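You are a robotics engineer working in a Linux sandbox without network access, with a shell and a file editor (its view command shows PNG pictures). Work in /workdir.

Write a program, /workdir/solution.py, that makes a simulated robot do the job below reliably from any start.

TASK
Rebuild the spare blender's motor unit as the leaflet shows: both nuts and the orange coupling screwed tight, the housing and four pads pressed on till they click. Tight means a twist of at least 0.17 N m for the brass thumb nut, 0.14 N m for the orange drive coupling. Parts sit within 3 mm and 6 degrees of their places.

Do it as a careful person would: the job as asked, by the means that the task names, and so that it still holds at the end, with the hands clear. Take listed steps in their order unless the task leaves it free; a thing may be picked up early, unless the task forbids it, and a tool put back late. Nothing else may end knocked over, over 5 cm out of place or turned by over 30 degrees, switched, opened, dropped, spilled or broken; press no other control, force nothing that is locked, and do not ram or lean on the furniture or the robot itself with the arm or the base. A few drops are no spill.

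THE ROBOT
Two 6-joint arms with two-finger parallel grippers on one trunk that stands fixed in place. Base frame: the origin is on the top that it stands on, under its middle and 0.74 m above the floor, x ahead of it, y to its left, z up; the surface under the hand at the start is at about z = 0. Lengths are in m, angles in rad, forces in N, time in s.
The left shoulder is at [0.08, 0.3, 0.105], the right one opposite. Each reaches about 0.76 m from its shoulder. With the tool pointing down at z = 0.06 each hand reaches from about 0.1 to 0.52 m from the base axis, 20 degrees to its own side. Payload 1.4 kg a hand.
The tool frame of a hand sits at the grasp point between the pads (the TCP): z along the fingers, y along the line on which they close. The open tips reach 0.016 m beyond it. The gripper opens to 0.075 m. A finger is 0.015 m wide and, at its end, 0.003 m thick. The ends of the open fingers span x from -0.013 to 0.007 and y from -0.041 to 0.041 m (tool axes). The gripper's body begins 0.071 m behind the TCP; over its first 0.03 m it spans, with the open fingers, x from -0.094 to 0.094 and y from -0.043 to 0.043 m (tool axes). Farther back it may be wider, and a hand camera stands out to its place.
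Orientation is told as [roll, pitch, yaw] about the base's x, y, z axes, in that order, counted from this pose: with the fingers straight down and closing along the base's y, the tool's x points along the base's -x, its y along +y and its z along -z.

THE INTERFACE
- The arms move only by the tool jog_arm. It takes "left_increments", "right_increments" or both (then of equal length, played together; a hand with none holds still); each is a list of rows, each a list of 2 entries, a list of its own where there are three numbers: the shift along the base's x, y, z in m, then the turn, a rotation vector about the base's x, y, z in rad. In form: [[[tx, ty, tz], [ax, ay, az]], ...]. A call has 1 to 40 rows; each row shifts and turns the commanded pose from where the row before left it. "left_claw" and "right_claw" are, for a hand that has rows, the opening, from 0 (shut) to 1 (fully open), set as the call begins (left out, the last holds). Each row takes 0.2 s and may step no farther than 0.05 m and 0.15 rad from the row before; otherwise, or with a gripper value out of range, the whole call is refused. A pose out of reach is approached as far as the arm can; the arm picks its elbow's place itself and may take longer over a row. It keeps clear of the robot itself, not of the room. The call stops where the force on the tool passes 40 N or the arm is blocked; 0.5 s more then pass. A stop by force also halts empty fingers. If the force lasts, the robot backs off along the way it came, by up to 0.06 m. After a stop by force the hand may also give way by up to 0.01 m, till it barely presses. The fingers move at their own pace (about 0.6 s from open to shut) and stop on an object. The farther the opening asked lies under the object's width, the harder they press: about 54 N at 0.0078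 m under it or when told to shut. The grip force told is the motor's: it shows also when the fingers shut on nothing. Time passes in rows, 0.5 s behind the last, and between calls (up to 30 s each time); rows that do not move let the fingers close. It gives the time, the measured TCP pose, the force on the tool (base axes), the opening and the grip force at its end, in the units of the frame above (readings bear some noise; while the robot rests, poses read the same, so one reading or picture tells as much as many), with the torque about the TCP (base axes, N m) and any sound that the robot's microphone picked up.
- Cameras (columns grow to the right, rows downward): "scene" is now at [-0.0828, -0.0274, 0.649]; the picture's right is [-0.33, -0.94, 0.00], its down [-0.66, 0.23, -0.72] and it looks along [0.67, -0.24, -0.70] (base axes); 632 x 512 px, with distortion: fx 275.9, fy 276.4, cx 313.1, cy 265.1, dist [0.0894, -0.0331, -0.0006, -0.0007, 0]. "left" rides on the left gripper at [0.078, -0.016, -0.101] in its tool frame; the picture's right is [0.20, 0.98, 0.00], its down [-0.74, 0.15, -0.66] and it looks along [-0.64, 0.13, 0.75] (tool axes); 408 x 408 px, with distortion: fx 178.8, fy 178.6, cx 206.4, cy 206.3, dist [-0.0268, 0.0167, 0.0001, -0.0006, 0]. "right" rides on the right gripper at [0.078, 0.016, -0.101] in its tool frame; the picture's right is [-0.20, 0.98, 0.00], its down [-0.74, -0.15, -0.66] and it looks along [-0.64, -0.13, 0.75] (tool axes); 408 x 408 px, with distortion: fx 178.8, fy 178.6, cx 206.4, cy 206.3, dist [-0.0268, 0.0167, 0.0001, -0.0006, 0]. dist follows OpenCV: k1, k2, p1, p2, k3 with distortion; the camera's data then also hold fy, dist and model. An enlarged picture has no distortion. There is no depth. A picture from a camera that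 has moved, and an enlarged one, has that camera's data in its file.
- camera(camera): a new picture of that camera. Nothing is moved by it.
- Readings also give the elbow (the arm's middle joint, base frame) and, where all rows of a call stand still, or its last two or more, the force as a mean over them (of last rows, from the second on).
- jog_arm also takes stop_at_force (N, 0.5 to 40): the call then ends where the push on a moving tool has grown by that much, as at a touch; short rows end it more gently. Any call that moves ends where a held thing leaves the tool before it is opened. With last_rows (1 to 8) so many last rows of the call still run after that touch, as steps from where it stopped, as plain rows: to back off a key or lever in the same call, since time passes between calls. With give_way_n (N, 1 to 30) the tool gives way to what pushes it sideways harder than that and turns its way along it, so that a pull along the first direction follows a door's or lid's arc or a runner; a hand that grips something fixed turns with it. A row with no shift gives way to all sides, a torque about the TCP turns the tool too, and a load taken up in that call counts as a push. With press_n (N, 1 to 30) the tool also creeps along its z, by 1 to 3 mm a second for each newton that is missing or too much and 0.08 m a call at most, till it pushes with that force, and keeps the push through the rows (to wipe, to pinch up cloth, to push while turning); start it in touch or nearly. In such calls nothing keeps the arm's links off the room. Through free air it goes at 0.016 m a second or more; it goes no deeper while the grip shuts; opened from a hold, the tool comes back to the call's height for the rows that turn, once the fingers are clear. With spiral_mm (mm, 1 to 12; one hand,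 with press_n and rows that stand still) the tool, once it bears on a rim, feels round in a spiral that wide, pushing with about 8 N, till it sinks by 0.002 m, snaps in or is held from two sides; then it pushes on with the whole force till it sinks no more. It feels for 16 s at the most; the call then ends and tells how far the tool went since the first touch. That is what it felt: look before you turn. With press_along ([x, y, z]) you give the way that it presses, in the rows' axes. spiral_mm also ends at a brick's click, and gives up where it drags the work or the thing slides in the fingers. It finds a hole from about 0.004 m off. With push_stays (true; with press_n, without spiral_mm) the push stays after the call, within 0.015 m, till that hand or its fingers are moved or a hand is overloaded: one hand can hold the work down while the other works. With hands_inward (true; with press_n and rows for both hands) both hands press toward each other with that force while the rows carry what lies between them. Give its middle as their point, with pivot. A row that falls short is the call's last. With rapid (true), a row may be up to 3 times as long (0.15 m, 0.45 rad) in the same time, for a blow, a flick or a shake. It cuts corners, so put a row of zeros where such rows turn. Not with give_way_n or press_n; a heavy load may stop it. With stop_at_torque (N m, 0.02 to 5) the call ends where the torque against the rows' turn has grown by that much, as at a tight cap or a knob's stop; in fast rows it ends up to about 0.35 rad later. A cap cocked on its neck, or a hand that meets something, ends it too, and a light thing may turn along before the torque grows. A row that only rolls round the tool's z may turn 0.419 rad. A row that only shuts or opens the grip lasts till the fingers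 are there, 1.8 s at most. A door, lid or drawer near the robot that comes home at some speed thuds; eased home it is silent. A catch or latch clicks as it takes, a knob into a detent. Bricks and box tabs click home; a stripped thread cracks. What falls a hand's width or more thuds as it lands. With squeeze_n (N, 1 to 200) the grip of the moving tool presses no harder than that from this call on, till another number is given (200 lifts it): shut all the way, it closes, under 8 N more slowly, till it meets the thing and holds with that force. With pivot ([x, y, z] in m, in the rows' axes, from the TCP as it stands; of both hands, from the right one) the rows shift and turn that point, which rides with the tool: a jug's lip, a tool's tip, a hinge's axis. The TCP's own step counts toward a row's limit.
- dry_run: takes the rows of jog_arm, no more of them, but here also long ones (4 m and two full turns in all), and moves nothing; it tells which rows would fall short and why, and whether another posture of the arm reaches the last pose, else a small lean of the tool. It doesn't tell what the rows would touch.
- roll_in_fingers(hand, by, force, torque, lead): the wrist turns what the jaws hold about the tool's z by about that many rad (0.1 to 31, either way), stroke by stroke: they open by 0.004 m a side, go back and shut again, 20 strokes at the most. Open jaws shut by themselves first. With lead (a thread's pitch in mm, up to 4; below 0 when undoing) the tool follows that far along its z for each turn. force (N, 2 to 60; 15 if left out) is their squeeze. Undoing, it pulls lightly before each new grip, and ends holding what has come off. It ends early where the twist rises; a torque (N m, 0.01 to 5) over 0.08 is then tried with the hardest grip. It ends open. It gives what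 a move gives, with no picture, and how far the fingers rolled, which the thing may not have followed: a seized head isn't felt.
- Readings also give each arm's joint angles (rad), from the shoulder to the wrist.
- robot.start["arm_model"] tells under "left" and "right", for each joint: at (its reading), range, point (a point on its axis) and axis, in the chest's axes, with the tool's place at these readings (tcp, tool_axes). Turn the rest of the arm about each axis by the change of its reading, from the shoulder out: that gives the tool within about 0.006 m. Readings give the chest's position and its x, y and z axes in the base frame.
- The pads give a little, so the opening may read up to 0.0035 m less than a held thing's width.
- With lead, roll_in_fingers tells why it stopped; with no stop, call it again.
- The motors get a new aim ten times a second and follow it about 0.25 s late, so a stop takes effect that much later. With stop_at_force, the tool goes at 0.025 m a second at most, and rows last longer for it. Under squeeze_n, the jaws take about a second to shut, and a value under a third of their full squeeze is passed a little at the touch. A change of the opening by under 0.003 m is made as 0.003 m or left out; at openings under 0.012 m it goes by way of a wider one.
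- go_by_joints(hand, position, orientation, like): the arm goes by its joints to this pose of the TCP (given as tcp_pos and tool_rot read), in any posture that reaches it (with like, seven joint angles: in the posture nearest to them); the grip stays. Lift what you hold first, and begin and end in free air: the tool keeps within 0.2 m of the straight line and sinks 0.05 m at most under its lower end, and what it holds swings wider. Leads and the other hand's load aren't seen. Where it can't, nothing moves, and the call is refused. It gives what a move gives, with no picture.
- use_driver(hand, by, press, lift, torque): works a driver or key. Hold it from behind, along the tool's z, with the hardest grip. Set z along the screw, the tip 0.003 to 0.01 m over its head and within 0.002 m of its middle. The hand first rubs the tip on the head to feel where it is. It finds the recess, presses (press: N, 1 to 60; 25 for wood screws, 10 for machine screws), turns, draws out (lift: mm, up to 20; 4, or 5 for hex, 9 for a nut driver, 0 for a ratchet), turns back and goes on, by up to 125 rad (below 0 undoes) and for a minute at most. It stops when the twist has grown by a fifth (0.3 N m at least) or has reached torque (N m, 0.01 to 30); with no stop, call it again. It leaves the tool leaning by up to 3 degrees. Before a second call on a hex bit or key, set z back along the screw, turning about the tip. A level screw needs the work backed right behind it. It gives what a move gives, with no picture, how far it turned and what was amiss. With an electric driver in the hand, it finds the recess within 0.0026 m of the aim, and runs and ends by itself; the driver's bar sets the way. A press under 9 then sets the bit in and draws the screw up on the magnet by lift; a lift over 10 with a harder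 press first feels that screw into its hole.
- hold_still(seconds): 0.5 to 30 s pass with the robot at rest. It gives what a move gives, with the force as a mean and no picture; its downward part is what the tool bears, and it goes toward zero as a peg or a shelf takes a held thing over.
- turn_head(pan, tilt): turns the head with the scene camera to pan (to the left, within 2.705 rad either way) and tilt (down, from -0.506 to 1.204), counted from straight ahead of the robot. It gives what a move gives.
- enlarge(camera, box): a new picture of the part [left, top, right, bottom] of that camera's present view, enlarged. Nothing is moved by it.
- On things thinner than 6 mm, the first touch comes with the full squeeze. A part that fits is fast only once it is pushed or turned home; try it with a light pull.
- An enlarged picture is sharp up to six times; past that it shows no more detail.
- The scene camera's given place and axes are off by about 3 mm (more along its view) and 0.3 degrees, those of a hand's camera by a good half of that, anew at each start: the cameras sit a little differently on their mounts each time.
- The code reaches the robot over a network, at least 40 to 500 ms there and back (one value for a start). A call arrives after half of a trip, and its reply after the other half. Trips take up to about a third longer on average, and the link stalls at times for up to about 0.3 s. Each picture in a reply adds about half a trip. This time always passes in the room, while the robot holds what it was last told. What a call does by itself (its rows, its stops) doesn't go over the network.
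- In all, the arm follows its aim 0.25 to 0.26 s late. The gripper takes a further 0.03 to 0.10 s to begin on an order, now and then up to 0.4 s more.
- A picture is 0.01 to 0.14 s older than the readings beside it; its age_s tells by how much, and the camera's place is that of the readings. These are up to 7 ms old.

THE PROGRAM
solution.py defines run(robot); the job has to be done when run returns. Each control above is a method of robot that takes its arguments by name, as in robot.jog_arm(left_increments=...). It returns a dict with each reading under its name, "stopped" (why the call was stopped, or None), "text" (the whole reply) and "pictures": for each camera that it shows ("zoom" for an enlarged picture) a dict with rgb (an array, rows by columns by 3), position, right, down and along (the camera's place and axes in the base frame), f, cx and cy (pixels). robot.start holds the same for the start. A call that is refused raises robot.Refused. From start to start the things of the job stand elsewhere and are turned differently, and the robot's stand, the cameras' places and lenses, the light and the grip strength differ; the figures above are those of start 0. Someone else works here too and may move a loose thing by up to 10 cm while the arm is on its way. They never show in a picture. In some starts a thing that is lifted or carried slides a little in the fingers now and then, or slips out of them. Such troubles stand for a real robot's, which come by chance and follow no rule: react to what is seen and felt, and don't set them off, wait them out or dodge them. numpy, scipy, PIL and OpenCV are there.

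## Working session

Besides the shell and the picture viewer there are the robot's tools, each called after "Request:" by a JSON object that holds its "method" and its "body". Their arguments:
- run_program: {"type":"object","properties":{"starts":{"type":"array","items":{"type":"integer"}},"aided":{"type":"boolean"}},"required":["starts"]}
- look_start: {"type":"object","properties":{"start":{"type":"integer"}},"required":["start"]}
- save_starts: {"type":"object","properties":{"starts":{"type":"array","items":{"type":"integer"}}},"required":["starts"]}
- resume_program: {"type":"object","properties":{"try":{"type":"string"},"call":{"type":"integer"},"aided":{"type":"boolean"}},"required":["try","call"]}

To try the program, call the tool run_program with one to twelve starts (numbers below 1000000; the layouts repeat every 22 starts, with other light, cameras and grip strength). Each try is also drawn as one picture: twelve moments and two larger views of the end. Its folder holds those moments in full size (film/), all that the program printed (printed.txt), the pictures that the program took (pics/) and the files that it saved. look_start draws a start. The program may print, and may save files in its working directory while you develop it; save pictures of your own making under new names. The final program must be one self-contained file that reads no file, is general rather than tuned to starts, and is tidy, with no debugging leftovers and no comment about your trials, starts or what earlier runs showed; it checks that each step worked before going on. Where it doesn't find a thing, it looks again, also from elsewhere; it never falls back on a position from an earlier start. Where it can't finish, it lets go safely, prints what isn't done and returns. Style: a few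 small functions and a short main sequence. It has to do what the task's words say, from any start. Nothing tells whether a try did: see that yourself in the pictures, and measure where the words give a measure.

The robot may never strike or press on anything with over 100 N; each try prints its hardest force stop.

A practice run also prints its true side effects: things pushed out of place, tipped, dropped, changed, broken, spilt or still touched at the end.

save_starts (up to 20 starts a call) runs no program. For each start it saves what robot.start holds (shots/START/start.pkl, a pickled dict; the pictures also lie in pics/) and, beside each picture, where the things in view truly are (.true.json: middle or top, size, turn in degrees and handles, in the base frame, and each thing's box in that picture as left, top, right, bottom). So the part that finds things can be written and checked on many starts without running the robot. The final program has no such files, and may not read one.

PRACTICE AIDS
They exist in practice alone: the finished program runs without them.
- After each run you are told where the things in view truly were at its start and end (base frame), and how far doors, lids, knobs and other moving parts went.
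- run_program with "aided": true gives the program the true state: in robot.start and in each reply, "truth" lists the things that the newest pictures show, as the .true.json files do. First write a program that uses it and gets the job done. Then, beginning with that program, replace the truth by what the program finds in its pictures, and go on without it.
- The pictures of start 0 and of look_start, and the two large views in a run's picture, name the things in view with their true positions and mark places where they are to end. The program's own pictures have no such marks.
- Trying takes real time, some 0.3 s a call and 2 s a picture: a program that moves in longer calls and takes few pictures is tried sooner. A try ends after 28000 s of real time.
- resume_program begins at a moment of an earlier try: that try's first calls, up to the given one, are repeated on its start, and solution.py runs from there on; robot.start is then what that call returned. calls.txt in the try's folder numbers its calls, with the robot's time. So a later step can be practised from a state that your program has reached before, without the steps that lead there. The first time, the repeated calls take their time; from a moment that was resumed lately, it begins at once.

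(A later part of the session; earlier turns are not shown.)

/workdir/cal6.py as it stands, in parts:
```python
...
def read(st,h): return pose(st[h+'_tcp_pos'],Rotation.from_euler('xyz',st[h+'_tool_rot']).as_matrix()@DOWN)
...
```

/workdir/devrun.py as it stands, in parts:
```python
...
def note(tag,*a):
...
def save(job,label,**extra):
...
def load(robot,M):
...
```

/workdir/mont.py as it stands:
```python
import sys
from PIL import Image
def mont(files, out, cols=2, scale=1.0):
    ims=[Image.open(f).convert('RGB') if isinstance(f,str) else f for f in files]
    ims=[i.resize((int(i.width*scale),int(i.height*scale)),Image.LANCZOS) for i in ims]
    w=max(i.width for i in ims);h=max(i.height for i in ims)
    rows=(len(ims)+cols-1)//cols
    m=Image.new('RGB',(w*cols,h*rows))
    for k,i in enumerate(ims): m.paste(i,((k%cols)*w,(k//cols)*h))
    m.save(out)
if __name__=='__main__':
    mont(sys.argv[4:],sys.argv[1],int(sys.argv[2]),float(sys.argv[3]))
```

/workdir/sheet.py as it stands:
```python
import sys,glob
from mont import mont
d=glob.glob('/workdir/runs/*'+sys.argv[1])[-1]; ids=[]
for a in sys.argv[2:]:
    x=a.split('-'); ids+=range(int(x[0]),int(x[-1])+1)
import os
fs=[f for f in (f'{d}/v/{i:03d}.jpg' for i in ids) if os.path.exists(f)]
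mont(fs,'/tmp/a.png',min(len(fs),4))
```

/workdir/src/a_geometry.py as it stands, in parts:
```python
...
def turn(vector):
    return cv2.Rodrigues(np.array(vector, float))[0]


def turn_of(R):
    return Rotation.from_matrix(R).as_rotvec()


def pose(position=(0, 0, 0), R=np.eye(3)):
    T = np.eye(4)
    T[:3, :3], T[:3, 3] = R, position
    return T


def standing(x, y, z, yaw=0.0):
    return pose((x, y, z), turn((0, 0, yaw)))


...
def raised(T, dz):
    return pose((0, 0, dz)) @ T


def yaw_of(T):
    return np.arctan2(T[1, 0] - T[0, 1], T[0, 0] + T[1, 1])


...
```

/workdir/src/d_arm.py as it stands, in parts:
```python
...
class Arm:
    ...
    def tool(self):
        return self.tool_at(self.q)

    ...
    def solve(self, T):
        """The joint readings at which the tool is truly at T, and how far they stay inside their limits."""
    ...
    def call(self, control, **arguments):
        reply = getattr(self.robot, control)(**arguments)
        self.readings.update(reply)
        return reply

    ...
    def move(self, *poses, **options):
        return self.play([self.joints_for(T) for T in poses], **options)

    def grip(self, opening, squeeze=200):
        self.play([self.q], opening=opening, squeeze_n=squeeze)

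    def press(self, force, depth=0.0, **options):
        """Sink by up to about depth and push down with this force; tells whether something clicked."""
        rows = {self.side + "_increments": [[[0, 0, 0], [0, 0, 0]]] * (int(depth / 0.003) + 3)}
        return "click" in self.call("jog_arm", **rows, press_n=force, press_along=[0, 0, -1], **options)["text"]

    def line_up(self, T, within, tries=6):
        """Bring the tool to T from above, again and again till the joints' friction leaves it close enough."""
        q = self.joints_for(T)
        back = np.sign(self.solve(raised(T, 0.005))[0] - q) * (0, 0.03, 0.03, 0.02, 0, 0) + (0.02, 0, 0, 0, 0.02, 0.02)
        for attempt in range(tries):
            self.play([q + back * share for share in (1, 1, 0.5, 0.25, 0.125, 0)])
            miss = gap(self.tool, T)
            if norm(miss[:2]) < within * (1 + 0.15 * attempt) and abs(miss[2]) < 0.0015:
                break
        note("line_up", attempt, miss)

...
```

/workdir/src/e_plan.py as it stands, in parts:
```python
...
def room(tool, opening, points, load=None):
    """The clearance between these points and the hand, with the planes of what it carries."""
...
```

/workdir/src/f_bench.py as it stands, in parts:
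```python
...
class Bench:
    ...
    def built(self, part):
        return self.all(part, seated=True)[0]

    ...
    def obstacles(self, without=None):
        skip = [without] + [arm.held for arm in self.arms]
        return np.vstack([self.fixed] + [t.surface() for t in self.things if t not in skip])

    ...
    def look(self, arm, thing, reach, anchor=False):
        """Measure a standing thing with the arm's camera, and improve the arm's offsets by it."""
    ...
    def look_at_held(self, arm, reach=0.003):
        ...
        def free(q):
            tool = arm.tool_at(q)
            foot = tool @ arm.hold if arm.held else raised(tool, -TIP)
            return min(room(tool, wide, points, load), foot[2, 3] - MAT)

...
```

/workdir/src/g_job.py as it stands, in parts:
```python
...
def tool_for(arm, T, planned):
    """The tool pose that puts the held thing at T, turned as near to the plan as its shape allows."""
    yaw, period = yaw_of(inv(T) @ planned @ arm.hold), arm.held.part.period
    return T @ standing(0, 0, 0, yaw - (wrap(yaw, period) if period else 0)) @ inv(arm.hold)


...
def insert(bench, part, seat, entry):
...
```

View /workdir/start0/pics/000_scene.png

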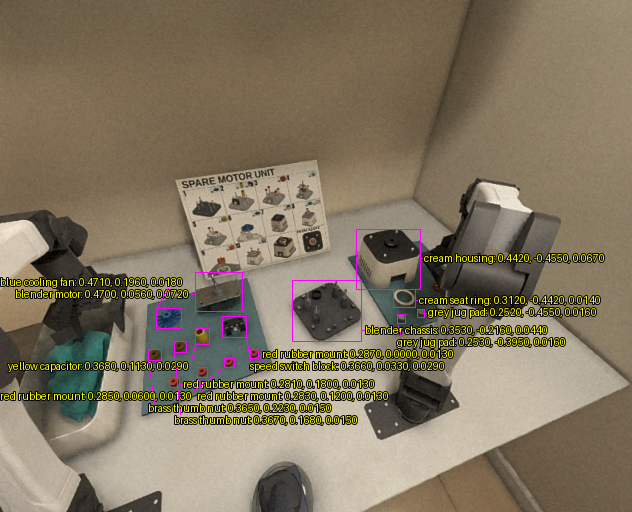

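```bash
cd /workdir && ls runs; cat runs/014_start21/log.txt | cut -c1-330; tail -25 runs/014_start21/calls.txt | cut -c1-260
```

```text
001_start0
003_start0
004_start0
004_start2
004_start6
004_start7
005_start2
006_start0
006_start2
006_start7
007_start11
007_start2
007_start6
008_start0
008_start2
009_start15
009_start6
010_start15
010_start6
011_start0
011_start1
011_start11
011_start15
011_start2
011_start21
011_start6
012_start0
012_start2
012_start21
013_start21
014_start21
 484.6 range 0 1.8 tilt 0.09472
 492.8 line_up 1 [-0.3 -0.4 -0.5  0.8  0.4 -2.8]
 492.8 look #1 chassis 0.74 d [ 0.3  0.2 -0.3  2.4  2.9 -3.9] at [341.3  77.9   0.3]
 492.8 held #2 nut 0.71 d [-0.1  0.2  0.1  2.1  5.8 -0. ] at [378.1 113.5  94.1]
 496.1 line_up 0 [ 0.6 -0.8  0.3  5.4 -0.   5.2]
 496.1 look #3 chassis 0.73 d [-0.2  0.2  0.3 -0.1  1.6  0.1] at [341.4  77.9   0.5]
 496.1 held #4 nut 0.70 d [ 0.   0.  -0.1  0.1  0.   0. ] at [378.4 113.5  92.7]
 499.3 line_up 0 [-0.2  0.6 -1.3  2.1  3.2 -2.1]
 499.3 hover rel [ 0.2 -0.6 19.1 -2.1 -3.2  2.1] F [2.1, -0.9, 0.4] M [0.04, 0.06, 0.02] w 0.0208 23.4
 501.3 pressed rel [-0.3 -0.2 14.4 -2.9 -3.3  2.8] F [5.9, -3.1, 4.7] M [0.11, 0.01, 0.02] w 0.0208 22.5
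 501.3 look #5 chassis 0.70 d [ 0.4 -0.4 -0.4  0.2 -2.7  1.2] at [342.3  77.4  -0. ]
 501.3 held #6 nut 0.68 d [ 0.  -0.1  0.1 -1.6 -3.1  0. ] at [378.6 112.7  87. ]
 501.3 seen rel [-0.5  0.1 14.8 -4.7 -3.8  1.8] F [5.9, -3.1, 4.7] M [0.11, 0.01, 0.02] w 0.0208 22.5
 503.7 CHECKPOINT on tip call 244
 505.5 turned -0.60 rel [  -5.8    2.2   14.4  -23.9  -13.6 -589.5] F [-0.6, 0.6, 4.1] M [0.06, 0.01, 0.08] w 0.0208 22.3
 507.4 turned -0.60 rel [   -6.8     4.1    14.1   -28.    -24.6 -1183.3] F [-2.2, 0.9, 8.0] M [0.06, -0.05, 0.09] w 0.0208 22.6
 509.3 turned -0.60 rel [   -5.4     6.8    14.    -12.    -24.2 -1785.9] F [-0.3, 1.4, 8.4] M [-0.02, 0.03, 0.05] w 0.0208 23
 509.3 held #7 nut 0.66 d [-0.1  0.1  0.1  4.   0.4  0. ] at [377.7 115.   86.4]
 509.3 HEIGHT 13.85
 512.9 back rel [ -6.5  -4.    0.6 -10.5  38.8 -25. ] F [-3.3, 0.9, -2.8] M [-0.09, -0.01, -0.06] w 0.0318 0.1
 513.9 back2 rel [-1.2 -0.4 11.   3.5  8.9 -2.7] F [-1.6, 1.0, -3.0] M [-0.06, -0.01, -0.06] w 0.0318 0.5
 516.3 grip rel [-8.4  1.4 15.3  3.9 29.6  0.7] F [-1.1, -0.7, -0.1] M [-0.08, 0.11, -0.02] w 0.0107 12.4
 518.6 turned -0.60 rel [  -9.5    3.6   14.7  -36.5  -34.7 -587.1] F [-3.4, 0.8, 3.3] M [-0.06, 0.01, 0.05] w 0.0092 28
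 520.5 turned -0.60 rel [  -10.4     6.7    14.2   -63.6   -42.3 -1173.8] F [-5.4, 2.2, 5.7] M [0.01, 0.08, 0.07] w 0.0092 28.5
 522.3 turned -0.60 rel [   -9.4     6.8    14.4   -86.8   -48.6 -1766.7] F [-4.4, 3.2, 7.1] M [-0.05, 0.22, 0.1] w 0.0092 28
 522.3 held #8 nut 0.17 d [ 0.2 -0.4  0.5  2.   3.6 -0.4] at [373.2 114.1  87. ]
232 488.9 s jog_arm
233 490.8 s jog_arm
234 492.8 s jog_arm
235 493.1 s enlarge
236 493.8 s enlarge
237 496.1 s jog_arm
238 496.4 s enlarge
239 497.1 s enlarge
240 499.3 s jog_arm
241 501.3 s jog_arm
242 501.6 s enlarge
243 502.1 s enlarge
244 503.7 s hold_still
245 505.5 s jog_arm
246 507.4 s jog_arm
247 509.3 s jog_arm
248 509.6 s enlarge
249 511.1 s jog_arm
250 512.9 s jog_arm
251 513.9 s jog_arm
252 516.3 s jog_arm
253 518.6 s jog_arm
254 520.5 s jog_arm
255 522.3 s jog_arm
256 522.6 s enlarge
```

```bash
cd /workdir && cat runs/012_start0/log.txt | cut -c1-220 | head -120
```

```text
   8.7 survey 19
   8.7 plan capacitor right 0.5562
  30.6 travel right -0 0 None [  0.49   0.1   11.39   9.48 -44.43  -4.09]
  30.6 look #1 chassis 0.85 d [ -3.2   2.2  -2.9   4.2  24.1 -15.5] at [ 350.2 -216.9   -2.9]
  30.6 offsets [  2.3 -16.8   7.6 -12.4   8.6 -14. ]
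  34.0 travel right -0 0 None [ -2.9   1.2  -3.1 -15.4   7.   -0.1]
  34.0 look #2 chassis 0.85 d [ 1.4 -0.7  0.4 -2.7  0.  -2.6] at [ 354.7 -219.9    0.4]
  34.0 offsets [  2.2 -18.6  10.5 -13.6   6.6 -15.7]
  38.5 travel right -0.07 0 None [-1.3 -3.3  1.5  4.1 10.7  9.8]
  38.5 look #3 capacitor 0.94 d [  1.4   3.1  10.4  33.4 -14.3  -0.2] at [370.6 113.2  18.4]
  44.3 line_up 2 [-0.1 -0.   0.2 -2.  -0.1 -2.8]
  44.3 look #4 capacitor 0.83 d [ 0.5 -2.4  2.  22.9 -6.4  1.7] at [371.9 111.3  10. ]
  47.5 at grip [ 0.6  0.6  1.9  6.2 -4.2  1. ]
  49.3 gripped 0.0206 20.9 [ 1.2  0.2  1.8  6.3 -4.  -0.4]
  55.3 travel right -0.15 0 None [  1.6   1.5  13.4  11.3 -24.   -3.3]
  55.3 look #5 chassis 0.84 d [ 1.6  0.4 -4.2 -2.1 13.7 -3.8] at [ 355.  -218.8   -4.2]
  55.3 held #6 capacitor 0.71 d [ -1.4  -1.2  -0.1 -13.5  23.2  -0.2] at [ 409.3 -206.8   56.7]
  59.7 line_up 1 [ 0.6  0.1 -0.7  3.2  4.  -1.4]
  59.7 look #7 chassis 0.83 d [-0.7 -0.2 -0.2  0.5  1.6  1.7] at [ 358.6 -218.4   -1.1]
  59.7 held #8 capacitor 0.67 d [-0.3 -0.1  0.1  2.3  4.6  0. ] at [ 410.  -207.7   30.7]
  63.8 line_up 1 [ 0.4 -0.2  1.2  1.7 -1.8 -0.8]
  63.8 hover [-0.4  0.2 11.7 -1.7  1.8  0.8] 0.0109
  64.8 pressed [ 0.3  0.2  8.5 -0.4 -4.1  0.3] [1.5, 0.0, 2.8]
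  64.8   < jog_arm the right tool went since the first touch: [0.0004, -0.0001, 0.0]
  82.6 spiral [ 1.5  1.4  0.5 10.3 -0.8  2. ] [0.0, -0.6, 7.8]
  82.6 look #9 chassis 0.83 d [-0.2  1.  -0.5 -0.9 -0.4  1.8] at [ 358.7 -217.5   -1.2]
  82.6 held #10 capacitor 0.75 d [-1.2 -0.3  0.8 -1.  -5.3 -0.1] at [ 410.3 -205.9   15.5]
  82.6 seen [ 0.3  0.   1.8 10.2 -5.7  1.8]
  85.8 check #11 capacitor 0.71 d [ 0.5  0.2  2.4  3.6 -9.8  0. ] at [ 410.2 -206.1   16.1]
  87.2 CHECKPOINT capacitor call 48
  87.2 plan switch right 0.6087
  87.2 relay [160.   0.   0.] 0.2619 0.2362
  91.6 travel right -0.07 0 None [  4.3  -2.4  10.4  14.3 -16.3  -8.6]
  91.6 look #12 switch 0.93 d [3.7 5.2 2.4 9.7 0.6 6.2] at [375.   35.2  10.4]
  95.6 line_up 1 [-1.2 -0.5  1.3  5.3 -4.1  1.7]
  95.6 look #13 switch 0.86 d [ 1.6 -1.7  0.9  9.   4.3 -3.3] at [376.3  33.5   8.9]
  97.0 at grip [-0.9 -0.6  1.   1.6  0.9  2.1]
  99.0 gripped 0.0171 26 [-0.8 -0.7  1.1  1.5  0.9  1.8]
 105.6 travel right -0.25 0 None [ -1.2  -0.5   8.8  10.9 -10.4   2. ]
 105.6 look #14 chassis 0.76 d [-0.3 -1.8 -1.3 -5.6  9.1  0. ] at [ 358.4 -219.2   -2.2]
 105.6 held #15 switch 0.80 d [ 0.3 -0.6 -1.5 16.1  6.8 11.8] at [ 296.  -230.9   52. ]
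 110.1 line_up 1 [-1.  -0.3 -0.   1.1 -2.3  3.2]
 110.1 look #16 chassis 0.76 d [ 0.3  0.2  0.2  1.7 -1.  -1.8] at [ 361.7 -217.5    0.2]
 110.1 held #17 switch 0.86 d [-0.   0.  -0.   0.5  0.8 -0.2] at [ 297.4 -231.7   35.1]
 112.6 line_up 0 [ 0.5  0.1  0.1 -1.7  6.1  1. ]
 112.6 hover [-0.5 -0.1 17.5  1.7 -6.1 -1. ] 0.0156
 113.6 pressed [-0.1  0.5 14.6  4.3 -8.2  1.9] [1.2, 0.0, 2.5]
 113.6   < jog_arm the right tool went since the first touch: [0.0004, 0.0006, 0.0]
 131.6 spiral [ 0.9  0.9 -0.8  7.2  7.4  5.8] [-1.9, 0.1, 8.0]
 131.6 look #18 chassis 0.77 d [-0.2  0.1 -0.7 -1.2  1.2  1.3] at [ 361.3 -217.5   -0.6]
 131.6 held #19 switch 0.91 d [ 0.1  0.4 -0.4 -4.3 -3.4 -1.9] at [ 297.4 -230.    13.5]
 131.6 seen [ 1.   1.4 -0.6  4.1  2.8  2.7]
 134.8 check #20 switch 0.88 d [0.  0.6 0.4 3.3 2.5 2.7] at [ 296.7 -231.    14.5]
 136.2 CHECKPOINT switch call 72
 136.2 plan mount right 0.1454
 142.8 travel right -0.25 0 None [ 0.9 -2.9  4.2 -2.1 -5.5  4.5]
 142.8 look #21 mount 0.86 d [ 5.   5.4  2.2 14.2 -3.9 -0. ] at [292.4   2.7  10.2]
 146.8 line_up 1 [ 0.2  0.5  0.7  3.5 -1.1 -1.3]
 146.8 look #22 mount 0.81 d [ 0.8 -0.8  0.3 11.  -0.5 -0. ] at [293.    1.6   8.3]
 148.3 at grip [ 0.7  0.5  0.7 -1.9 -0.1 -0.9]
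 150.5 gripped 0.0161 10.1 [ 0.4  0.3 -0.8 -1.8  6.1 -2.8]
 154.5 travel right -0.07 0 None [  2.5   2.5   9.8  11.2 -36.1   7.8]
 154.5 look #23 chassis 0.84 d [-0.5  0.5 -1.6  5.   1.3 -1.5] at [ 360.9 -217.1   -2. ]
 154.5 held #24 mount 0.41 d [ 0.8 -0.3 -0.4 -6.  21.7  0. ] at [ 377.  -166.6  111.8]
 159.4 line_up 1 [ 0.2  0.3  1.1  4.7 -6.2  5.1]
 159.4 look #25 chassis 0.86 d [-0.1  0.3  0.1  0.6  0.1  1.7] at [ 361.  -218.3   -0.9]
 159.4 held #26 mount 0.41 d [ -1.7   0.5   0.4 -15.1 -23.3   0.2] at [ 370.8 -169.    91.6]
 167.2 line_up 3 [ 0.3 -0.6  0.3  0.3 -2.4  2. ]
 167.2 hover [-0.3  0.6 30.4 -0.3  2.4 -2. ] 0.0287
 168.2 pressed [-0.6  0.6 27.   1.8  2.  -2.4] [3.7, 2.2, 1.3]
 168.2   < jog_arm the right tool went since the first touch: [0.0004, 0.0, -0.0012]
 187.6 spiral [  0.7   0.8  -2.   19.4 -14.3  -5.9] [-1.7, 1.3, 8.1]
 187.6 look #27 chassis 0.83 d [ 0.1 -0.1 -1.2  0.7  0.3 -0.5] at [ 361.  -218.6   -1.9]
 187.6 held #28 mount 0.81 d [-0.4 -1.   0.6 -7.6 28.9  0.5] at [ 372.9 -168.9   57.7]
 187.6 seen [ 0.5  0.1 -0.2 11.  14.2 -5.4]
 190.8 check #29 mount 0.84 d [-1.6 -0.4  1.  -3.3 -4.9  0. ] at [ 371.  -169.5   58.9]
 190.8 plan mount right 0.1962
 195.0 travel right -0.15 0 None [ 3.2 -4.1  4.5  6.8 -0.8  4.1]
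 195.0 look #30 mount 0.85 d [ 5.6  3.3  2.9 12.9 -3.5 -0. ] at [291.   60.7  10.9]
 200.8 line_up 2 [-0.3 -0.1  0.5 -2.9 -1.7  3.8]
 200.8 look #31 mount 0.82 d [ 0.6 -0.4  1.7 10.7 -1.8  0. ] at [292.   60.7   9.7]
 203.1 at grip [ 0.6 -0.2  1.6  3.  -0.6  1.7]
 205.0 gripped 0.0143 11.6 [ 0.5 -0.   1.4  4.6  0.7  3.5]
 210.6 travel right -0.15 0 None [ -0.    0.9   9.7  -1.7 -18.9   4.3]
 210.6 look #32 chassis 0.79 d [-0.3 -1.6 -1.  -8.9  7.   0.1] at [ 360.6 -220.3   -2.4]
 210.6 held #33 mount 0.41 d [ 0.1 -0.4 -1.7 -3.  25.8  0.1] at [ 351.1 -266.7  110.2]
 213.2 line_up 0 [-0.8 -0.6 -1.3 -0.2 -0.1  0.9]
 213.2 look #34 chassis 0.81 d [-0.4  0.  -0.3  0.7  1.   0.5] at [ 362.5 -218.2   -0.8]
 213.2 held #35 mount 0.46 d [ 0.1  0.  -0.  -3.7  6.5 -0. ] at [ 352.2 -267.1   94.1]
 215.6 line_up 0 [-0.2 -0.2  0.1 -2.4  2.4  7.9]
 215.6 hover [ 0.2  0.2 30.6  2.4 -2.4 -7.9] 0.0287
 216.6 pressed [ 0.1  0.2 26.9  2.5 -3.9 -7.9] [1.0, 0.9, 3.2]
 216.6   < jog_arm the right tool went since the first touch: [0.0015, 0.0003, -0.0289] | stopped in row 2 (right hand): it sank and bears again, or is held from two sides; the commanded pose is now the measured one
 224.0 spiral [ 1.5  1.6 -1.9 -5.5 -5.8 -4.7] [0.0, -0.8, 1.3]
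 224.0 look #36 chassis 0.73 d [-0.2  1.1  0.4 -0.5 -1.2  2.5] at [ 362.5 -217.1   -0.1]
 224.0 held #37 mount 0.77 d [-1.6  0.1  1.6 -5.7 32.3 -0.2] at [ 351.  -266.2   58.5]
 224.0 seen [  0.7   0.7  -0.7 -10.7  27.6  -5. ]
 226.8 check #38 mount 0.76 d [-0.8 -0.1 -0.1 -6.7 58.5 -0. ] at [ 350.1 -266.8   59.1]
 226.8 plan mount right 0.4044
 232.2 travel right -0.15 0 None [ 2.1 -1.9  8.9 15.5 -3.4 -6.8]
 232.2 look #39 mount 0.73 d [5.2 7.9 4.4 7.  0.1 0.1] at [288.8 125.2  12.4]
 237.9 line_up 2 [-0.2 -0.2 -0.2 -0.2  1.6 -4.5]
 237.9 look #40 mount 0.78 d [ 1.1 -1.6  0.2 11.1 -1.2  0.1] at [289.9 123.2   8.2]
 239.3 at grip [ 0.4 -0.1  0.6  1.6  5.3 -0.3]
 241.3 gripped 0.0154 8.3 [-0.5 -0.6 -0.   1.5  9.6  0.7]
 246.6 travel right -0.07 0 None [  1.5   2.5   6.8  -2.6 -14.9   5.1]
 246.6 look #41 chassis 0.81 d [-0.2 -1.1 -2.3 -0.5  7.5 -5. ] at [ 362.2 -218.1   -2.3]
 246.6 held #42 mount 0.36 d [ 0.6  0.3  0.2 -5.  19.3 -0.1] at [ 397.7 -254.2  103.3]
 250.9 line_up 1 [-1.   0.4 -0.4 -2.9  2.2  2.8]
 250.9 look #43 chassis 0.85 d [-0.  -0.3  0.1  0.6  0.7  0.8] at [ 364.5 -218.1   -0.4]
 250.9 held #44 mount 0.39 d [-0.1  0.1  0.1  2.5  5.   0. ] at [ 396.7 -258.5   85.4]
 255.1 line_up 1 [-0.  -0.  -1.3  3.7  3.6  0.1]
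 255.1 hover [ 0.   0.  24.3 -3.7 -3.6 -0.1] 0.021
 256.1 pressed [-0.2  0.3 20.  -3.2 -4.   0.6] [0.1, -0.9, 2.0]
 256.1   < jog_arm the right tool went since the first touch: [0.0007, -0.0001, -0.0011]
 274.6 spiral [  0.7   1.4  -1.6   7.5 -53.8   4.9] [0.4, 0.2, 7.4]
 274.6 look #45 chassis 0.75 d [-1.1  0.9 -0.4 -0.8  1.4  3.8] at [ 363.5 -217.3   -0.7]
 274.6 held #46 mount 0.65 d [-0.4 -0.7  0.4  9.  18.3  0.6] at [ 397.4 -257.6   58.4]
 274.6 seen [  1.6  -0.5  -0.6  17.2 -36.8   5.1]
 277.5 check #47 mount 0.82 d [  1.9   0.1   0.7   3.3 -11.9   0. ] at [ 397.1 -257.2   59.5]
```

```bash
cd /workdir && cat devtruth.py; cat runs/013_start21/log.txt | cut -c1-200 | head -30; python3 -c "
import json,glob
f=sorted(glob.glob('shots/0/pics/*scene*.true.json')+glob.glob('shots/0/*scene*.true.json'))[0]
d=json.load(open(f)); 
for t in (d if isinstance(d,list) else d['things']): print(t)
import pickle
s=pickle.load(open('shots/0/start.pkl','rb')); print(s['arm_model']['left']['range'])
" | cut -c1-260
```

```text
import sys,pickle,json,glob; sys.path.insert(0,'/workdir/src')
import numpy as np
def truths(k):
    T=[]
    for f in glob.glob(f'/workdir/shots/{k}/pics/*.true.json'):
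        j=json.load(open(f))
        for t in (j if isinstance(j,list) else j['things']):
            if not any(u['name']==t['name'] and np.allclose(u['centre'],t['centre'],atol=0.004) for u in T): T.append(t)
    return T
def things_of(T,M):
    K={'chassis':M.CHASSIS,'block':M.SWITCH,'capacitor':M.CAPACITOR,'mount':M.MOUNT,'motor':M.MOTOR,'fan':M.FAN,'ring':M.RING,'washer':M.WASHER,'nut':M.NUT,'housing':M.HOUSING,'pad':M.PAD,'coupling':M.COUPLING}
    out=[]
    for t in T:
        p=K[t['name'].split()[-1]]; X=M.standing(*t['centre'][:2],t['foot_top_z'][0],np.radians(t['yaw']+90))
        if p is M.SWITCH: X=X@M.pose((0.0045,0,0))
        out.append(M.Thing(p,X))
    return out
 486.6 line_up 0 [-0.   0.  -0.4 -3.1 -0.2 -3.1]
 486.6 hover rel [-0.   0.  18.2  3.1  0.2  3.1] F [3.4, -2.5, 1.6] M [0.06, 0.02, 0.04] w 0.0208 22.8
 489.2 pressed rel [ -0.3   0.5  14.4 -11.4 -12.5  -3.5] F [3.4, -3.0, 4.3] M [0.08, 0.03, 0.02] w 0.0208 23.1
 489.2 look #1 chassis 0.78 d [ 0.2  0.1 -0.2 -2.2 -1.  -1.8] at [341.2  77.7   0.4]
 489.2 held #2 nut 0.71 d [ 0.   0.1  0.3  3.2 -0.9  0.1] at [377.6 113.8  87.4]
 489.2 seen rel [ -0.4   0.3  14.9  -6.1 -12.4  -5.5] F [3.4, -3.0, 4.3] M [0.08, 0.03, 0.02] w 0.0208 23.1
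 489.2 range 0 0 tilt 0.1121
 491.3 turned 0.00 rel [ -0.4   0.4  14.9  -5.9 -12.4  -5.4] F [2.9, -2.4, 3.2] M [0.05, 0.04, 0.04] w 0.0208 23.2
 492.3 turned 0.00 rel [ -0.4   0.4  14.9  -5.9 -12.4  -5.4] F [3.3, -4.6, 4.5] M [0.05, 0.05, 0.01] w 0.0208 23.1
 492.3 held #3 nut 0.70 d [ 0.  -0.  -0.1  2.1 -0.3  0. ] at [377.6 113.8  87.3]
 492.3 HEIGHT 14.88
 495.0 back rel [-0.9  0.8 13.6 -1.3 -8.5 -2.8] F [-5.5, 3.0, -2.9] M [-0.04, -0.12, 0.02] w 0.0318 0.1
 496.0 back2 rel [-1.   0.9 13.7  5.2  2.6 -2.9] F [-5.2, 2.4, -2.1] M [0.02, -0.08, -0.02] w 0.0318 0.1
 496.0   < jog_arm stopped in row 1 (left hand): the held thing left the tool; the commanded pose is now the measured one
 499.0 grip rel [  0.2  -1.2  20.8 -10.    1.7  -1.3] F [-0.2, -0.5, 0.9] M [-0.02, -0.03, 0.01] w 0 43.8
 500.0 turned 0.00 rel [-0.5 -1.9 14.8  2.8  0.6 -2.7] F [2.1, -0.8, 0.9] M [-0.01, 0.05, 0.01] w 0 44
 501.1 turned 0.00 rel [-0.3 -1.6 14.7  2.7  1.1 -1.4] F [2.2, -1.5, 4.3] M [0.02, 0.03, 0.01] w 0 44.1
 501.1 held #4 nut 0.11 d [-1.1 -0.5 -0.7  6.7 -0.9  0. ] at [376.4 111.6  86.4]
{'name': 'blender chassis', 'centre': [0.353, -0.216, 0.044], 'size': [0.158, 0.158, 0.088], 'yaw': -78.0, 'tilt': 0, 'foot_top_z': [0.0, 0.088], 'box': [292, 280, 361, 341]}
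{'name': 'speed switch block', 'centre': [0.366, 0.033, 0.029], 'size': [0.05, 0.027, 0.042], 'yaw': -88.0, 'tilt': 0, 'foot_top_z': [0.008, 0.05], 'box': [222, 316, 246, 337]}
{'name': 'yellow capacitor', 'centre': [0.368, 0.113, 0.029], 'size': [0.022, 0.022, 0.042], 'yaw': -88.0, 'tilt': 0, 'foot_top_z': [0.008, 0.05], 'box': [195, 328, 209, 344]}
{'name': 'red rubber mount', 'centre': [0.281, 0.18, 0.013], 'size': [0.018, 0.018, 0.01], 'yaw': -88.0, 'tilt': 0, 'foot_top_z': [0.008, 0.018], 'box': [169, 377, 179, 387]}
{'name': 'red rubber mount', 'centre': [0.283, 0.12, 0.013], 'size': [0.018, 0.018, 0.01], 'yaw': -88.0, 'tilt': 0, 'foot_top_z': [0.008, 0.018], 'box': [197, 367, 207, 377]}
{'name': 'red rubber mount', 'centre': [0.285, 0.06, 0.013], 'size': [0.018, 0.018, 0.01], 'yaw': -88.0, 'tilt': 0, 'foot_top_z': [0.008, 0.018], 'box': [224, 358, 234, 367]}
{'name': 'red rubber mount', 'centre': [0.287, 0.0, 0.013], 'size': [0.018, 0.018, 0.01], 'yaw': -88.0, 'tilt': 0, 'foot_top_z': [0.008, 0.018], 'box': [250, 349, 258, 358]}
{'name': 'blender motor', 'centre': [0.47, 0.056, 0.072], 'size': [0.112, 0.064, 0.128], 'yaw': -88.0, 'tilt': 0, 'foot_top_z': [0.008, 0.136], 'box': [195, 272, 242, 311]}
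{'name': 'blue cooling fan', 'centre': [0.471, 0.196, 0.018], 'size': [0.058, 0.058, 0.019], 'yaw': -88.0, 'tilt': 0, 'foot_top_z': [0.008, 0.027], 'box': [156, 308, 181, 328]}
{'name': 'cream seat ring', 'centre': [0.312, -0.442, 0.014], 'size': [0.058, 0.058, 0.012], 'yaw': -92.0, 'tilt': 0, 'foot_top_z': [0.008, 0.02], 'box': [393, 289, 415, 307]}
{'name': 'green washer', 'centre': [0.393, -0.604, 0.018], 'size': [0.028, 0.028, 0.004], 'yaw': -92.0, 'tilt': 0, 'foot_top_z': [0.016, 0.02]}
{'name': 'brass thumb nut', 'centre': [0.365, 0.223, 0.015], 'size': [0.023, 0.023, 0.014], 'yaw': -88.0, 'tilt': 0, 'foot_top_z': [0.008, 0.022], 'box': [148, 349, 161, 360]}
{'name': 'brass thumb nut', 'centre': [0.367, 0.168, 0.015], 'size': [0.023, 0.023, 0.014], 'yaw': -88.0, 'tilt': 0, 'foot_top_z': [0.008, 0.022], 'box': [174, 341, 186, 352]}
{'name': 'cream housing', 'centre': [0.442, -0.455, 0.067], 'size': [0.15, 0.15, 0.118], 'yaw': -92.0, 'tilt': 0, 'foot_top_z': [0.008, 0.126], 'box': [356, 229, 420, 289]}
{'name': 'grey jug pad', 'centre': [0.253, -0.395, 0.016], 'size': [0.018, 0.018, 0.015], 'yaw': -92.0, 'tilt': 0, 'foot_top_z': [0.008, 0.023], 'box': [397, 314, 405, 323]}
{'name': 'grey jug pad', 'centre': [0.252, -0.455, 0.016], 'size': [0.018, 0.018, 0.015], 'yaw': -92.0, 'tilt': 0, 'foot_top_z': [0.008, 0.023], 'box': [417, 309, 424, 317]}
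[[-2.58309, 3.01942], [-1.53589, 2.05949], [0.0, 0.0], [0.03491, 3.05433], [-1.53589, 1.53589], [0.03491, 3.10669], [-2.05949, 2.05949]]
```

```bash
cd /workdir && python3 - <<'E'
import re
s=open('src/d_arm.py').read()
s=s.replace('''    def line_up(self''','''    def relax(self):
        """Make the arm aim at where it is, so that it no longer pushes or springs on when it comes free."""
        now = [self.readings[f"{self.side}_{name}"] for name in ("tcp_pos", "tool_rot", "joint angles")]
        self.call("go_by_joints", hand=self.side, position=list(now[0]), orientation=list(now[1]), like=list(now[2]))

    def line_up(self''')
open('src/d_arm.py','w').write(s)
E
cat > solution.py <<'E'
import sys; sys.path.insert(0,'/workdir')
from devrun import *
import g_job as M
from g_job import *
def swung(T,axis,angle,dz=0): return standing(axis[0],axis[1],dz,angle)@pose((-axis[0],-axis[1],0))@T
def run(robot):
    robot,b,label=load(robot,M)
    arm=next(a for a in b.arms if a.held); nut=arm.held; ch=b.built(CHASSIS); seat,entry=NUT.seats[0]; place=b.extra['place']; S=arm.side
    over=lambda h: tool_for(arm,ch.T@raised(seat,h),place)
    def rd(tag,truth=False):
        N=arm.tool@arm.hold
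        note(tag,'rel',(N[:3,3]-(ch.T@seat)[:3,3]),turn_of(N[:3,:3]@turn((0,0,-yaw_of(N))))[:2],'F',arm.readings[S+'_ft_force'],'M',arm.readings[S+'_moment'],'w',arm.opening,arm.readings[S+'_finger_force'])
        if truth:
            r=robot.camera(camera=S)
            for t in r.get('truth',[]):
                if 'nut' in t['name'] and t['centre'][2]>0.04: note('    TRUE',str({k:v for k,v in t.items() if k not in('box','name','size')}))
    axis=(ch.T@seat)[:3,3]; pts=b.obstacles(); pts=pts[norm(pts[:,:2]-axis[:2],axis=1)>0.005]
    ok=lambda a:arm.solve(swung(over(entry),axis,a))[1]>0.06 and room(swung(over(entry),axis,a),0.024,pts)>0.002
    lo=hi=0
    while ok(lo-0.1): lo-=0.1
    while ok(hi+0.1): hi+=0.1
    note('range',lo,hi,'q',arm.q)
    arm.move(*[swung(over(entry+0.008),axis,x) for x in np.linspace(0,hi,16)]); place=swung(place,axis,hi); lo,hi=lo-hi,0
    for i in range(2):
        arm.line_up(over(entry+0.005),0.001); b.look(arm,ch,0.006); b.look_at_held(arm)
    arm.line_up(over(entry+0.002),0.0006); rd('hover',1); axis=(ch.T@seat)[:3,3]
    arm.move(over(entry-0.007),pace=0.003); rd('down',1)
    def turn_by(a,dz=0,**o):
        T=arm.tool; c=(T@arm.hold)[:3,3]
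        return arm.move(*[swung(T,c,x,dz*x/a) for x in np.linspace(0,a,int(abs(a)/0.135)+2)[1:]],**o)
    for k in range(5): turn_by(lo/5,-0.0005); rd('turned %.2f'%(lo/5),1)
    b.look_at_held(arm); rd('seen')
    arm.relax(); rd('relaxed')
    h0=arm.tool[2,3]
    arm.move(raised(arm.tool,0.012),pace=0.004); rd('pulled',1)
    if arm.tool[2,3]-h0>0.003:
        note('NOT ENGAGED'); return
    arm.relax(); rd('relaxed'); save(b,'engaged',place=place,lo=lo)
    for i in range(4):
        h=((arm.tool@arm.hold)[2,3]-axis[2])
        arm.grip(NUT.width+0.016); rd('open',1)
        T=arm.tool; arm.move(*[swung(T,axis,x) for x in np.linspace(0,hi-lo,int((hi-lo)/0.4)+2)[1:-1]],over(h),rapid=True,spin=0.43,pace=0.1); rd('back')
        arm.move(over(h)); rd('back2')
        arm.grip(0,15); rd('grip',1)
        T=arm.tool; arm.move(*[swung(T,axis,x) for x in np.linspace(0,lo,int(abs(lo)/0.4)+2)[1:]],rapid=True,spin=0.43,pace=0.1); rd('turned',1)
        b.look_at_held(arm)
E
```

```text
(no output)
```

Request:
{"method": "resume_program", "body": {"try": "012_start21", "call": 231, "aided": true}}

```text
start 21: the program ran to its end; ended at 523 s after 29 calls; force stops 0; side effects: bd nut1 is still touched; picture: runs/015_start21/film.png
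truly, at the start (base frame, m): blender chassis middle [0.334, 0.078, 0.044], turned -112.0 degrees; speed switch block middle [0.301, 0.294, 0.029], turned -89.0 degrees; yellow capacitor middle [0.303, 0.374, 0.029], turned -89.0 degrees; red rubber mount middle [0.217, 0.442, 0.013], turned -89.0 degrees; red rubber mount middle [0.218, 0.382, 0.013], turned -89.0 degrees; red rubber mount middle [0.219, 0.322, 0.013], turned -89.0 degrees; red rubber mount middle [0.221, 0.262, 0.013], turned -89.0 degrees; blender motor middle [0.406, 0.316, 0.072], turned -88.0 degrees; blue cooling fan middle [0.407, 0.456, 0.018], turned -89.0 degrees; cream seat ring middle [0.278, -0.191, 0.014], turned -92.0 degrees; green washer middle [0.357, -0.354, 0.018], turned -92.0 degrees; brass thumb nut middle [0.301, 0.484, 0.015], turned -89.0 degrees; brass thumb nut middle [0.302, 0.429, 0.015], turned -89.0 degrees; cream housing middle [0.407, -0.207, 0.067], turned -92.0 degrees; grey jug pad middle [0.22, -0.144, 0.016], turned -92.0 degrees; grey jug pad middle [0.217, -0.204, 0.016], turned -92.0 degrees
truly, at the end (base frame, m): blender chassis middle [0.334, 0.078, 0.044], turned -112.0 degrees; speed switch block middle [0.277, 0.102, 0.035], turned 68.0 degrees; yellow capacitor middle [0.383, 0.057, 0.035], turned -140.0 degrees; red rubber mount middle [0.331, 0.129, 0.063], turned -146.0 degrees; red rubber mount middle [0.373, 0.112, 0.063], turned -162.0 degrees; blender motor middle [0.334, 0.078, 0.082], turned -113.0 degrees; cream seat ring middle [0.278, -0.191, 0.014], turned -92.0 degrees; green washer middle [0.357, -0.354, 0.018], turned -92.0 degrees; brass thumb nut middle [0.385, 0.106, 0.101], turned 107.0 degrees; cream housing middle [0.407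, -0.207, 0.067], turned -92.0 degrees; grey jug pad middle [0.22, -0.144, 0.016], turned -92.0 degrees; grey jug pad middle [0.217, -0.204, 0.016], turned -92.0 degrees; grey jug pad middle [0.215, -0.264, 0.016], turned -92.0 degrees; grey jug pad middle [0.213, -0.324, 0.016], turned -92.0 degrees; orange drive coupling middle [0.278, -0.311, 0.017], turned -92.0 degrees; leaflet middle [0.608, 0.138, 0.133], turned -92.0 degrees
```

```bash
cd /workdir; cat runs/015_start21/log.txt | cut -c1-250
```

```text
 484.6 range -2.1 1.9 q [ 544.8  452.5 1316.4 1300.  1616.1  126. ]
 492.9 line_up 1 [-0.6  0.4 -0.7  6.3  0.9 -5.4]
 492.9 look #1 chassis 0.73 d [ 0.   0.3 -0.3  2.1  5.1 -4.2] at [341.   77.9   0.3]
 492.9 held #2 nut 0.65 d [-0.1  0.1  0.1 -0.4  3.4 -0. ] at [378.7 112.6  94.4]
 498.3 line_up 1 [-0.4  0.4  1.5 -1.3  6.8 -2.4]
 498.3 look #3 chassis 0.68 d [-0.3  0.3 -0.1  5.5  7.9 -1.1] at [341.5  78.    0.1]
 498.3 held #4 nut 0.68 d [ 0.   0.  -0.1  0.2  1.7  0. ] at [380.1 112.1  91.7]
 505.4 line_up 2 [-0.3 -0.4  0.4  2.2 -0.4  2.1]
 505.4 hover rel [ 0.4  0.2 17.4] [2.5 7.6] F [3.4, -2.7, 1.3] M [0.02, 0.02, 0.06] w 0.0208 22.5
 505.4     TRUE {'centre': [0.373, 0.11, 0.097], 'yaw': -24.0, 'tilt': 0, 'foot_top_z': [0.09, 0.104]}
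 507.3 down rel [ 0.4  0.2 14.8] [-1.4 -0.1] F [4.2, -2.4, 5.2] M [0.12, 0.01, 0.04] w 0.0208 22.4
 507.3     TRUE {'centre': [0.373, 0.11, 0.095], 'yaw': -24.0, 'tilt': 0, 'foot_top_z': [0.088, 0.102]}
 509.7 turned -0.80 rel [-3.   1.2 14.7] [-8.4  8.1] F [-5.4, 4.3, -3.2] M [-0.05, 0.01, 0.07] w 0.0208 22.3
 509.7     TRUE {'centre': [0.369, 0.113, 0.095], 'yaw': -69.0, 'tilt': 1, 'foot_top_z': [0.088, 0.102]}
 512.4 turned -0.80 rel [-0.7  4.3 14.8] [4.6 1.9] F [-5.7, 4.0, -2.3] M [0.07, -0.09, 0.03] w 0.0208 22.9
 512.4     TRUE {'centre': [0.371, 0.118, 0.095], 'yaw': -114.0, 'tilt': 0, 'foot_top_z': [0.088, 0.102]}
 514.8 turned -0.80 rel [ 2.2  3.3 15.3] [ 9.2 -1.4] F [1.1, 0.9, 1.6] M [-0.09, 0.0, 0.04] w 0.0208 22.8
 514.8     TRUE {'centre': [0.375, 0.118, 0.095], 'yaw': -160.0, 'tilt': 1, 'foot_top_z': [0.088, 0.102]}
 517.1 turned -0.80 rel [ 4.5  0.5 15. ] [  5.9 -13.7] F [0.7, -0.5, 2.6] M [-0.02, -0.06, 0.08] w 0.0208 22.4
 517.1     TRUE {'centre': [0.379, 0.116, 0.095], 'yaw': 154.0, 'tilt': 1, 'foot_top_z': [0.088, 0.102]}
 519.6 turned -0.80 rel [12.  -7.9 14. ] [-25.6 -45.2] F [4.5, -2.3, 0.7] M [-0.05, -0.01, 0.09] w 0.0208 22.6
 519.6     TRUE {'centre': [0.387, 0.104, 0.094], 'yaw': 107.0, 'tilt': 3, 'foot_top_z': [0.086, 0.102]}
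 519.6 held #5 nut 0.68 d [ 0.1  0.1  0.1  0.9 -1.7  0.1] at [392.  104.5  86.3]
 519.6 seen rel [12.1 -7.8 14.1] [-24.7 -46.8] F [4.5, -2.3, 0.7] M [-0.05, -0.01, 0.09] w 0.0208 22.6
 521.5 relaxed rel [13.3 -9.2 14.4] [-31.2 -51.1] F [2.1, -1.2, 2.0] M [0.01, -0.02, -0.03] w 0.0208 22.2
 522.9 pulled rel [10.8 -7.2 21.8] [-23.8 -40.6] F [1.1, -0.6, -1.9] M [-0.04, -0.06, 0.0] w 0.0208 22.7
 522.9     TRUE {'centre': [0.385, 0.106, 0.101], 'yaw': 107.0, 'tilt': 3, 'foot_top_z': [0.094, 0.109]}
 522.9 NOT ENGAGED
```

```bash
cd /workdir && python3 sheet.py 015_start21 3-5; ls runs/015_start21/pics | head -30
```

```text
271_zoom.json
271_zoom.png
272_zoom.json
272_zoom.png
275_zoom.json
275_zoom.png
276_zoom.json
276_zoom.png
280_left.json
280_left.png
282_left.json
282_left.png
285_left.json
285_left.png
287_left.json
287_left.png
289_left.json
289_left.png
291_left.json
291_left.png
293_left.json
293_left.png
294_zoom.json
294_zoom.png
297_left.json
297_left.png
```

View /tmp/a.png

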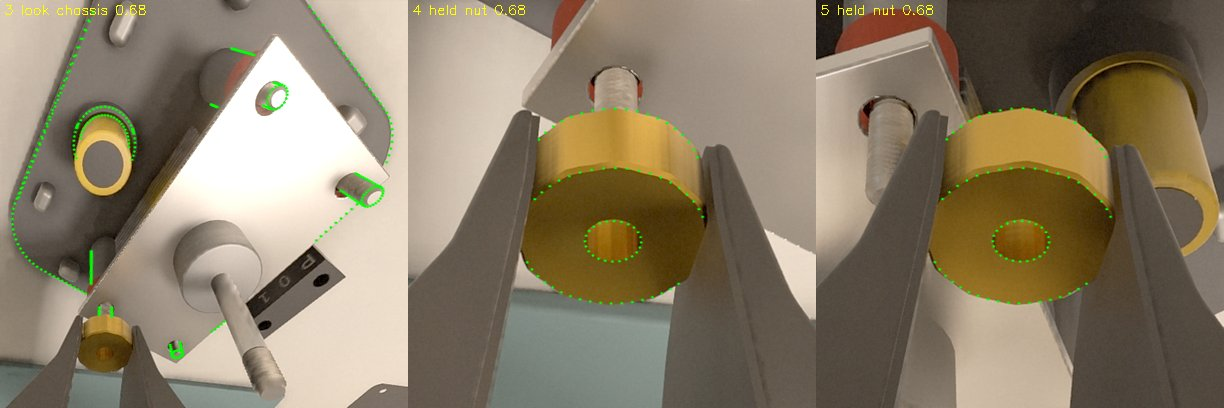

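```bash
cd /workdir && python3 - <<'E'
s=open('solution.py').read()
s=s.replace("""rd('down',1)
""","""rd('down',1)
    arm.relax(); rd('relaxed')
    arm.press(4,spiral_mm=4); rd('spiral',1); b.look(arm,ch,0.003); b.look_at_held(arm); rd('seen')
    arm.relax(); rd('relaxed'); arm.move(raised(arm.tool,-0.006)); rd('pushed',1)
""").replace("for i in range(2):\n        arm.line_up","for i in range(1):\n        arm.line_up")
open('solution.py','w').write(s)
E
```

```text
(no output)
```

Request:
{"method": "resume_program", "body": {"try": "012_start21", "call": 231, "aided": true}}

```text
start 21: the program crashed; ended at 557 s after 44 calls; force stops 0; side effects: none; picture: runs/016_start21/film.png
truly, at the start (base frame, m): blender chassis middle [0.334, 0.078, 0.044], turned -112.0 degrees; speed switch block middle [0.301, 0.294, 0.029], turned -89.0 degrees; yellow capacitor middle [0.303, 0.374, 0.029], turned -89.0 degrees; red rubber mount middle [0.217, 0.442, 0.013], turned -89.0 degrees; red rubber mount middle [0.218, 0.382, 0.013], turned -89.0 degrees; red rubber mount middle [0.219, 0.322, 0.013], turned -89.0 degrees; red rubber mount middle [0.221, 0.262, 0.013], turned -89.0 degrees; blender motor middle [0.406, 0.316, 0.072], turned -88.0 degrees; blue cooling fan middle [0.407, 0.456, 0.018], turned -89.0 degrees; cream seat ring middle [0.278, -0.191, 0.014], turned -92.0 degrees; green washer middle [0.357, -0.354, 0.018], turned -92.0 degrees; brass thumb nut middle [0.301, 0.484, 0.015], turned -89.0 degrees; brass thumb nut middle [0.302, 0.429, 0.015], turned -89.0 degrees; cream housing middle [0.407, -0.207, 0.067], turned -92.0 degrees; grey jug pad middle [0.22, -0.144, 0.016], turned -92.0 degrees; grey jug pad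 middle [0.217, -0.204, 0.016], turned -92.0 degrees
truly, at the end (base frame, m): blender chassis middle [0.288, 0.078, 0.044], turned -145.0 degrees; speed switch block middle [0.252, 0.129, 0.035], turned 35.0 degrees; yellow capacitor middle [0.317, 0.035, 0.035], turned -173.0 degrees; red rubber mount middle [0.314, 0.122, 0.063], turned 180.0 degrees; red rubber mount middle [0.339, 0.086, 0.063], turned 165.0 degrees; blender motor middle [0.289, 0.078, 0.082], turned -145.0 degrees; cream seat ring middle [0.278, -0.191, 0.014], turned -92.0 degrees; green washer middle [0.357, -0.354, 0.018], turned -92.0 degrees; brass thumb nut middle [0.339, 0.086, 0.085], turned -165.0 degrees; cream housing middle [0.407, -0.207, 0.067], turned -92.0 degrees; grey jug pad middle [0.22, -0.144, 0.016], turned -92.0 degrees; grey jug pad middle [0.217, -0.204, 0.016], turned -92.0 degrees; grey jug pad middle [0.215, -0.264, 0.016], turned -92.0 degrees; grey jug pad middle [0.213, -0.324, 0.016], turned -92.0 degrees; orange drive coupling middle [0.278, -0.311, 0.017], turned -92.0 degrees; leaflet middle [0.608, 0.138, 0.133], turned -92.0 degrees
Traceback (most recent call last):
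  File "solution.py", line 49, in run
    b.look_at_held(arm)
    ~~~~~~~~~~~~~~^^^^^
  File "/workdir/src/f_bench.py", line 97, in look_at_held
    raise Trouble(f"the {thing} is not in the fingers as it was")
a_geometry.Trouble: the nut is not in the fingers as it was
```

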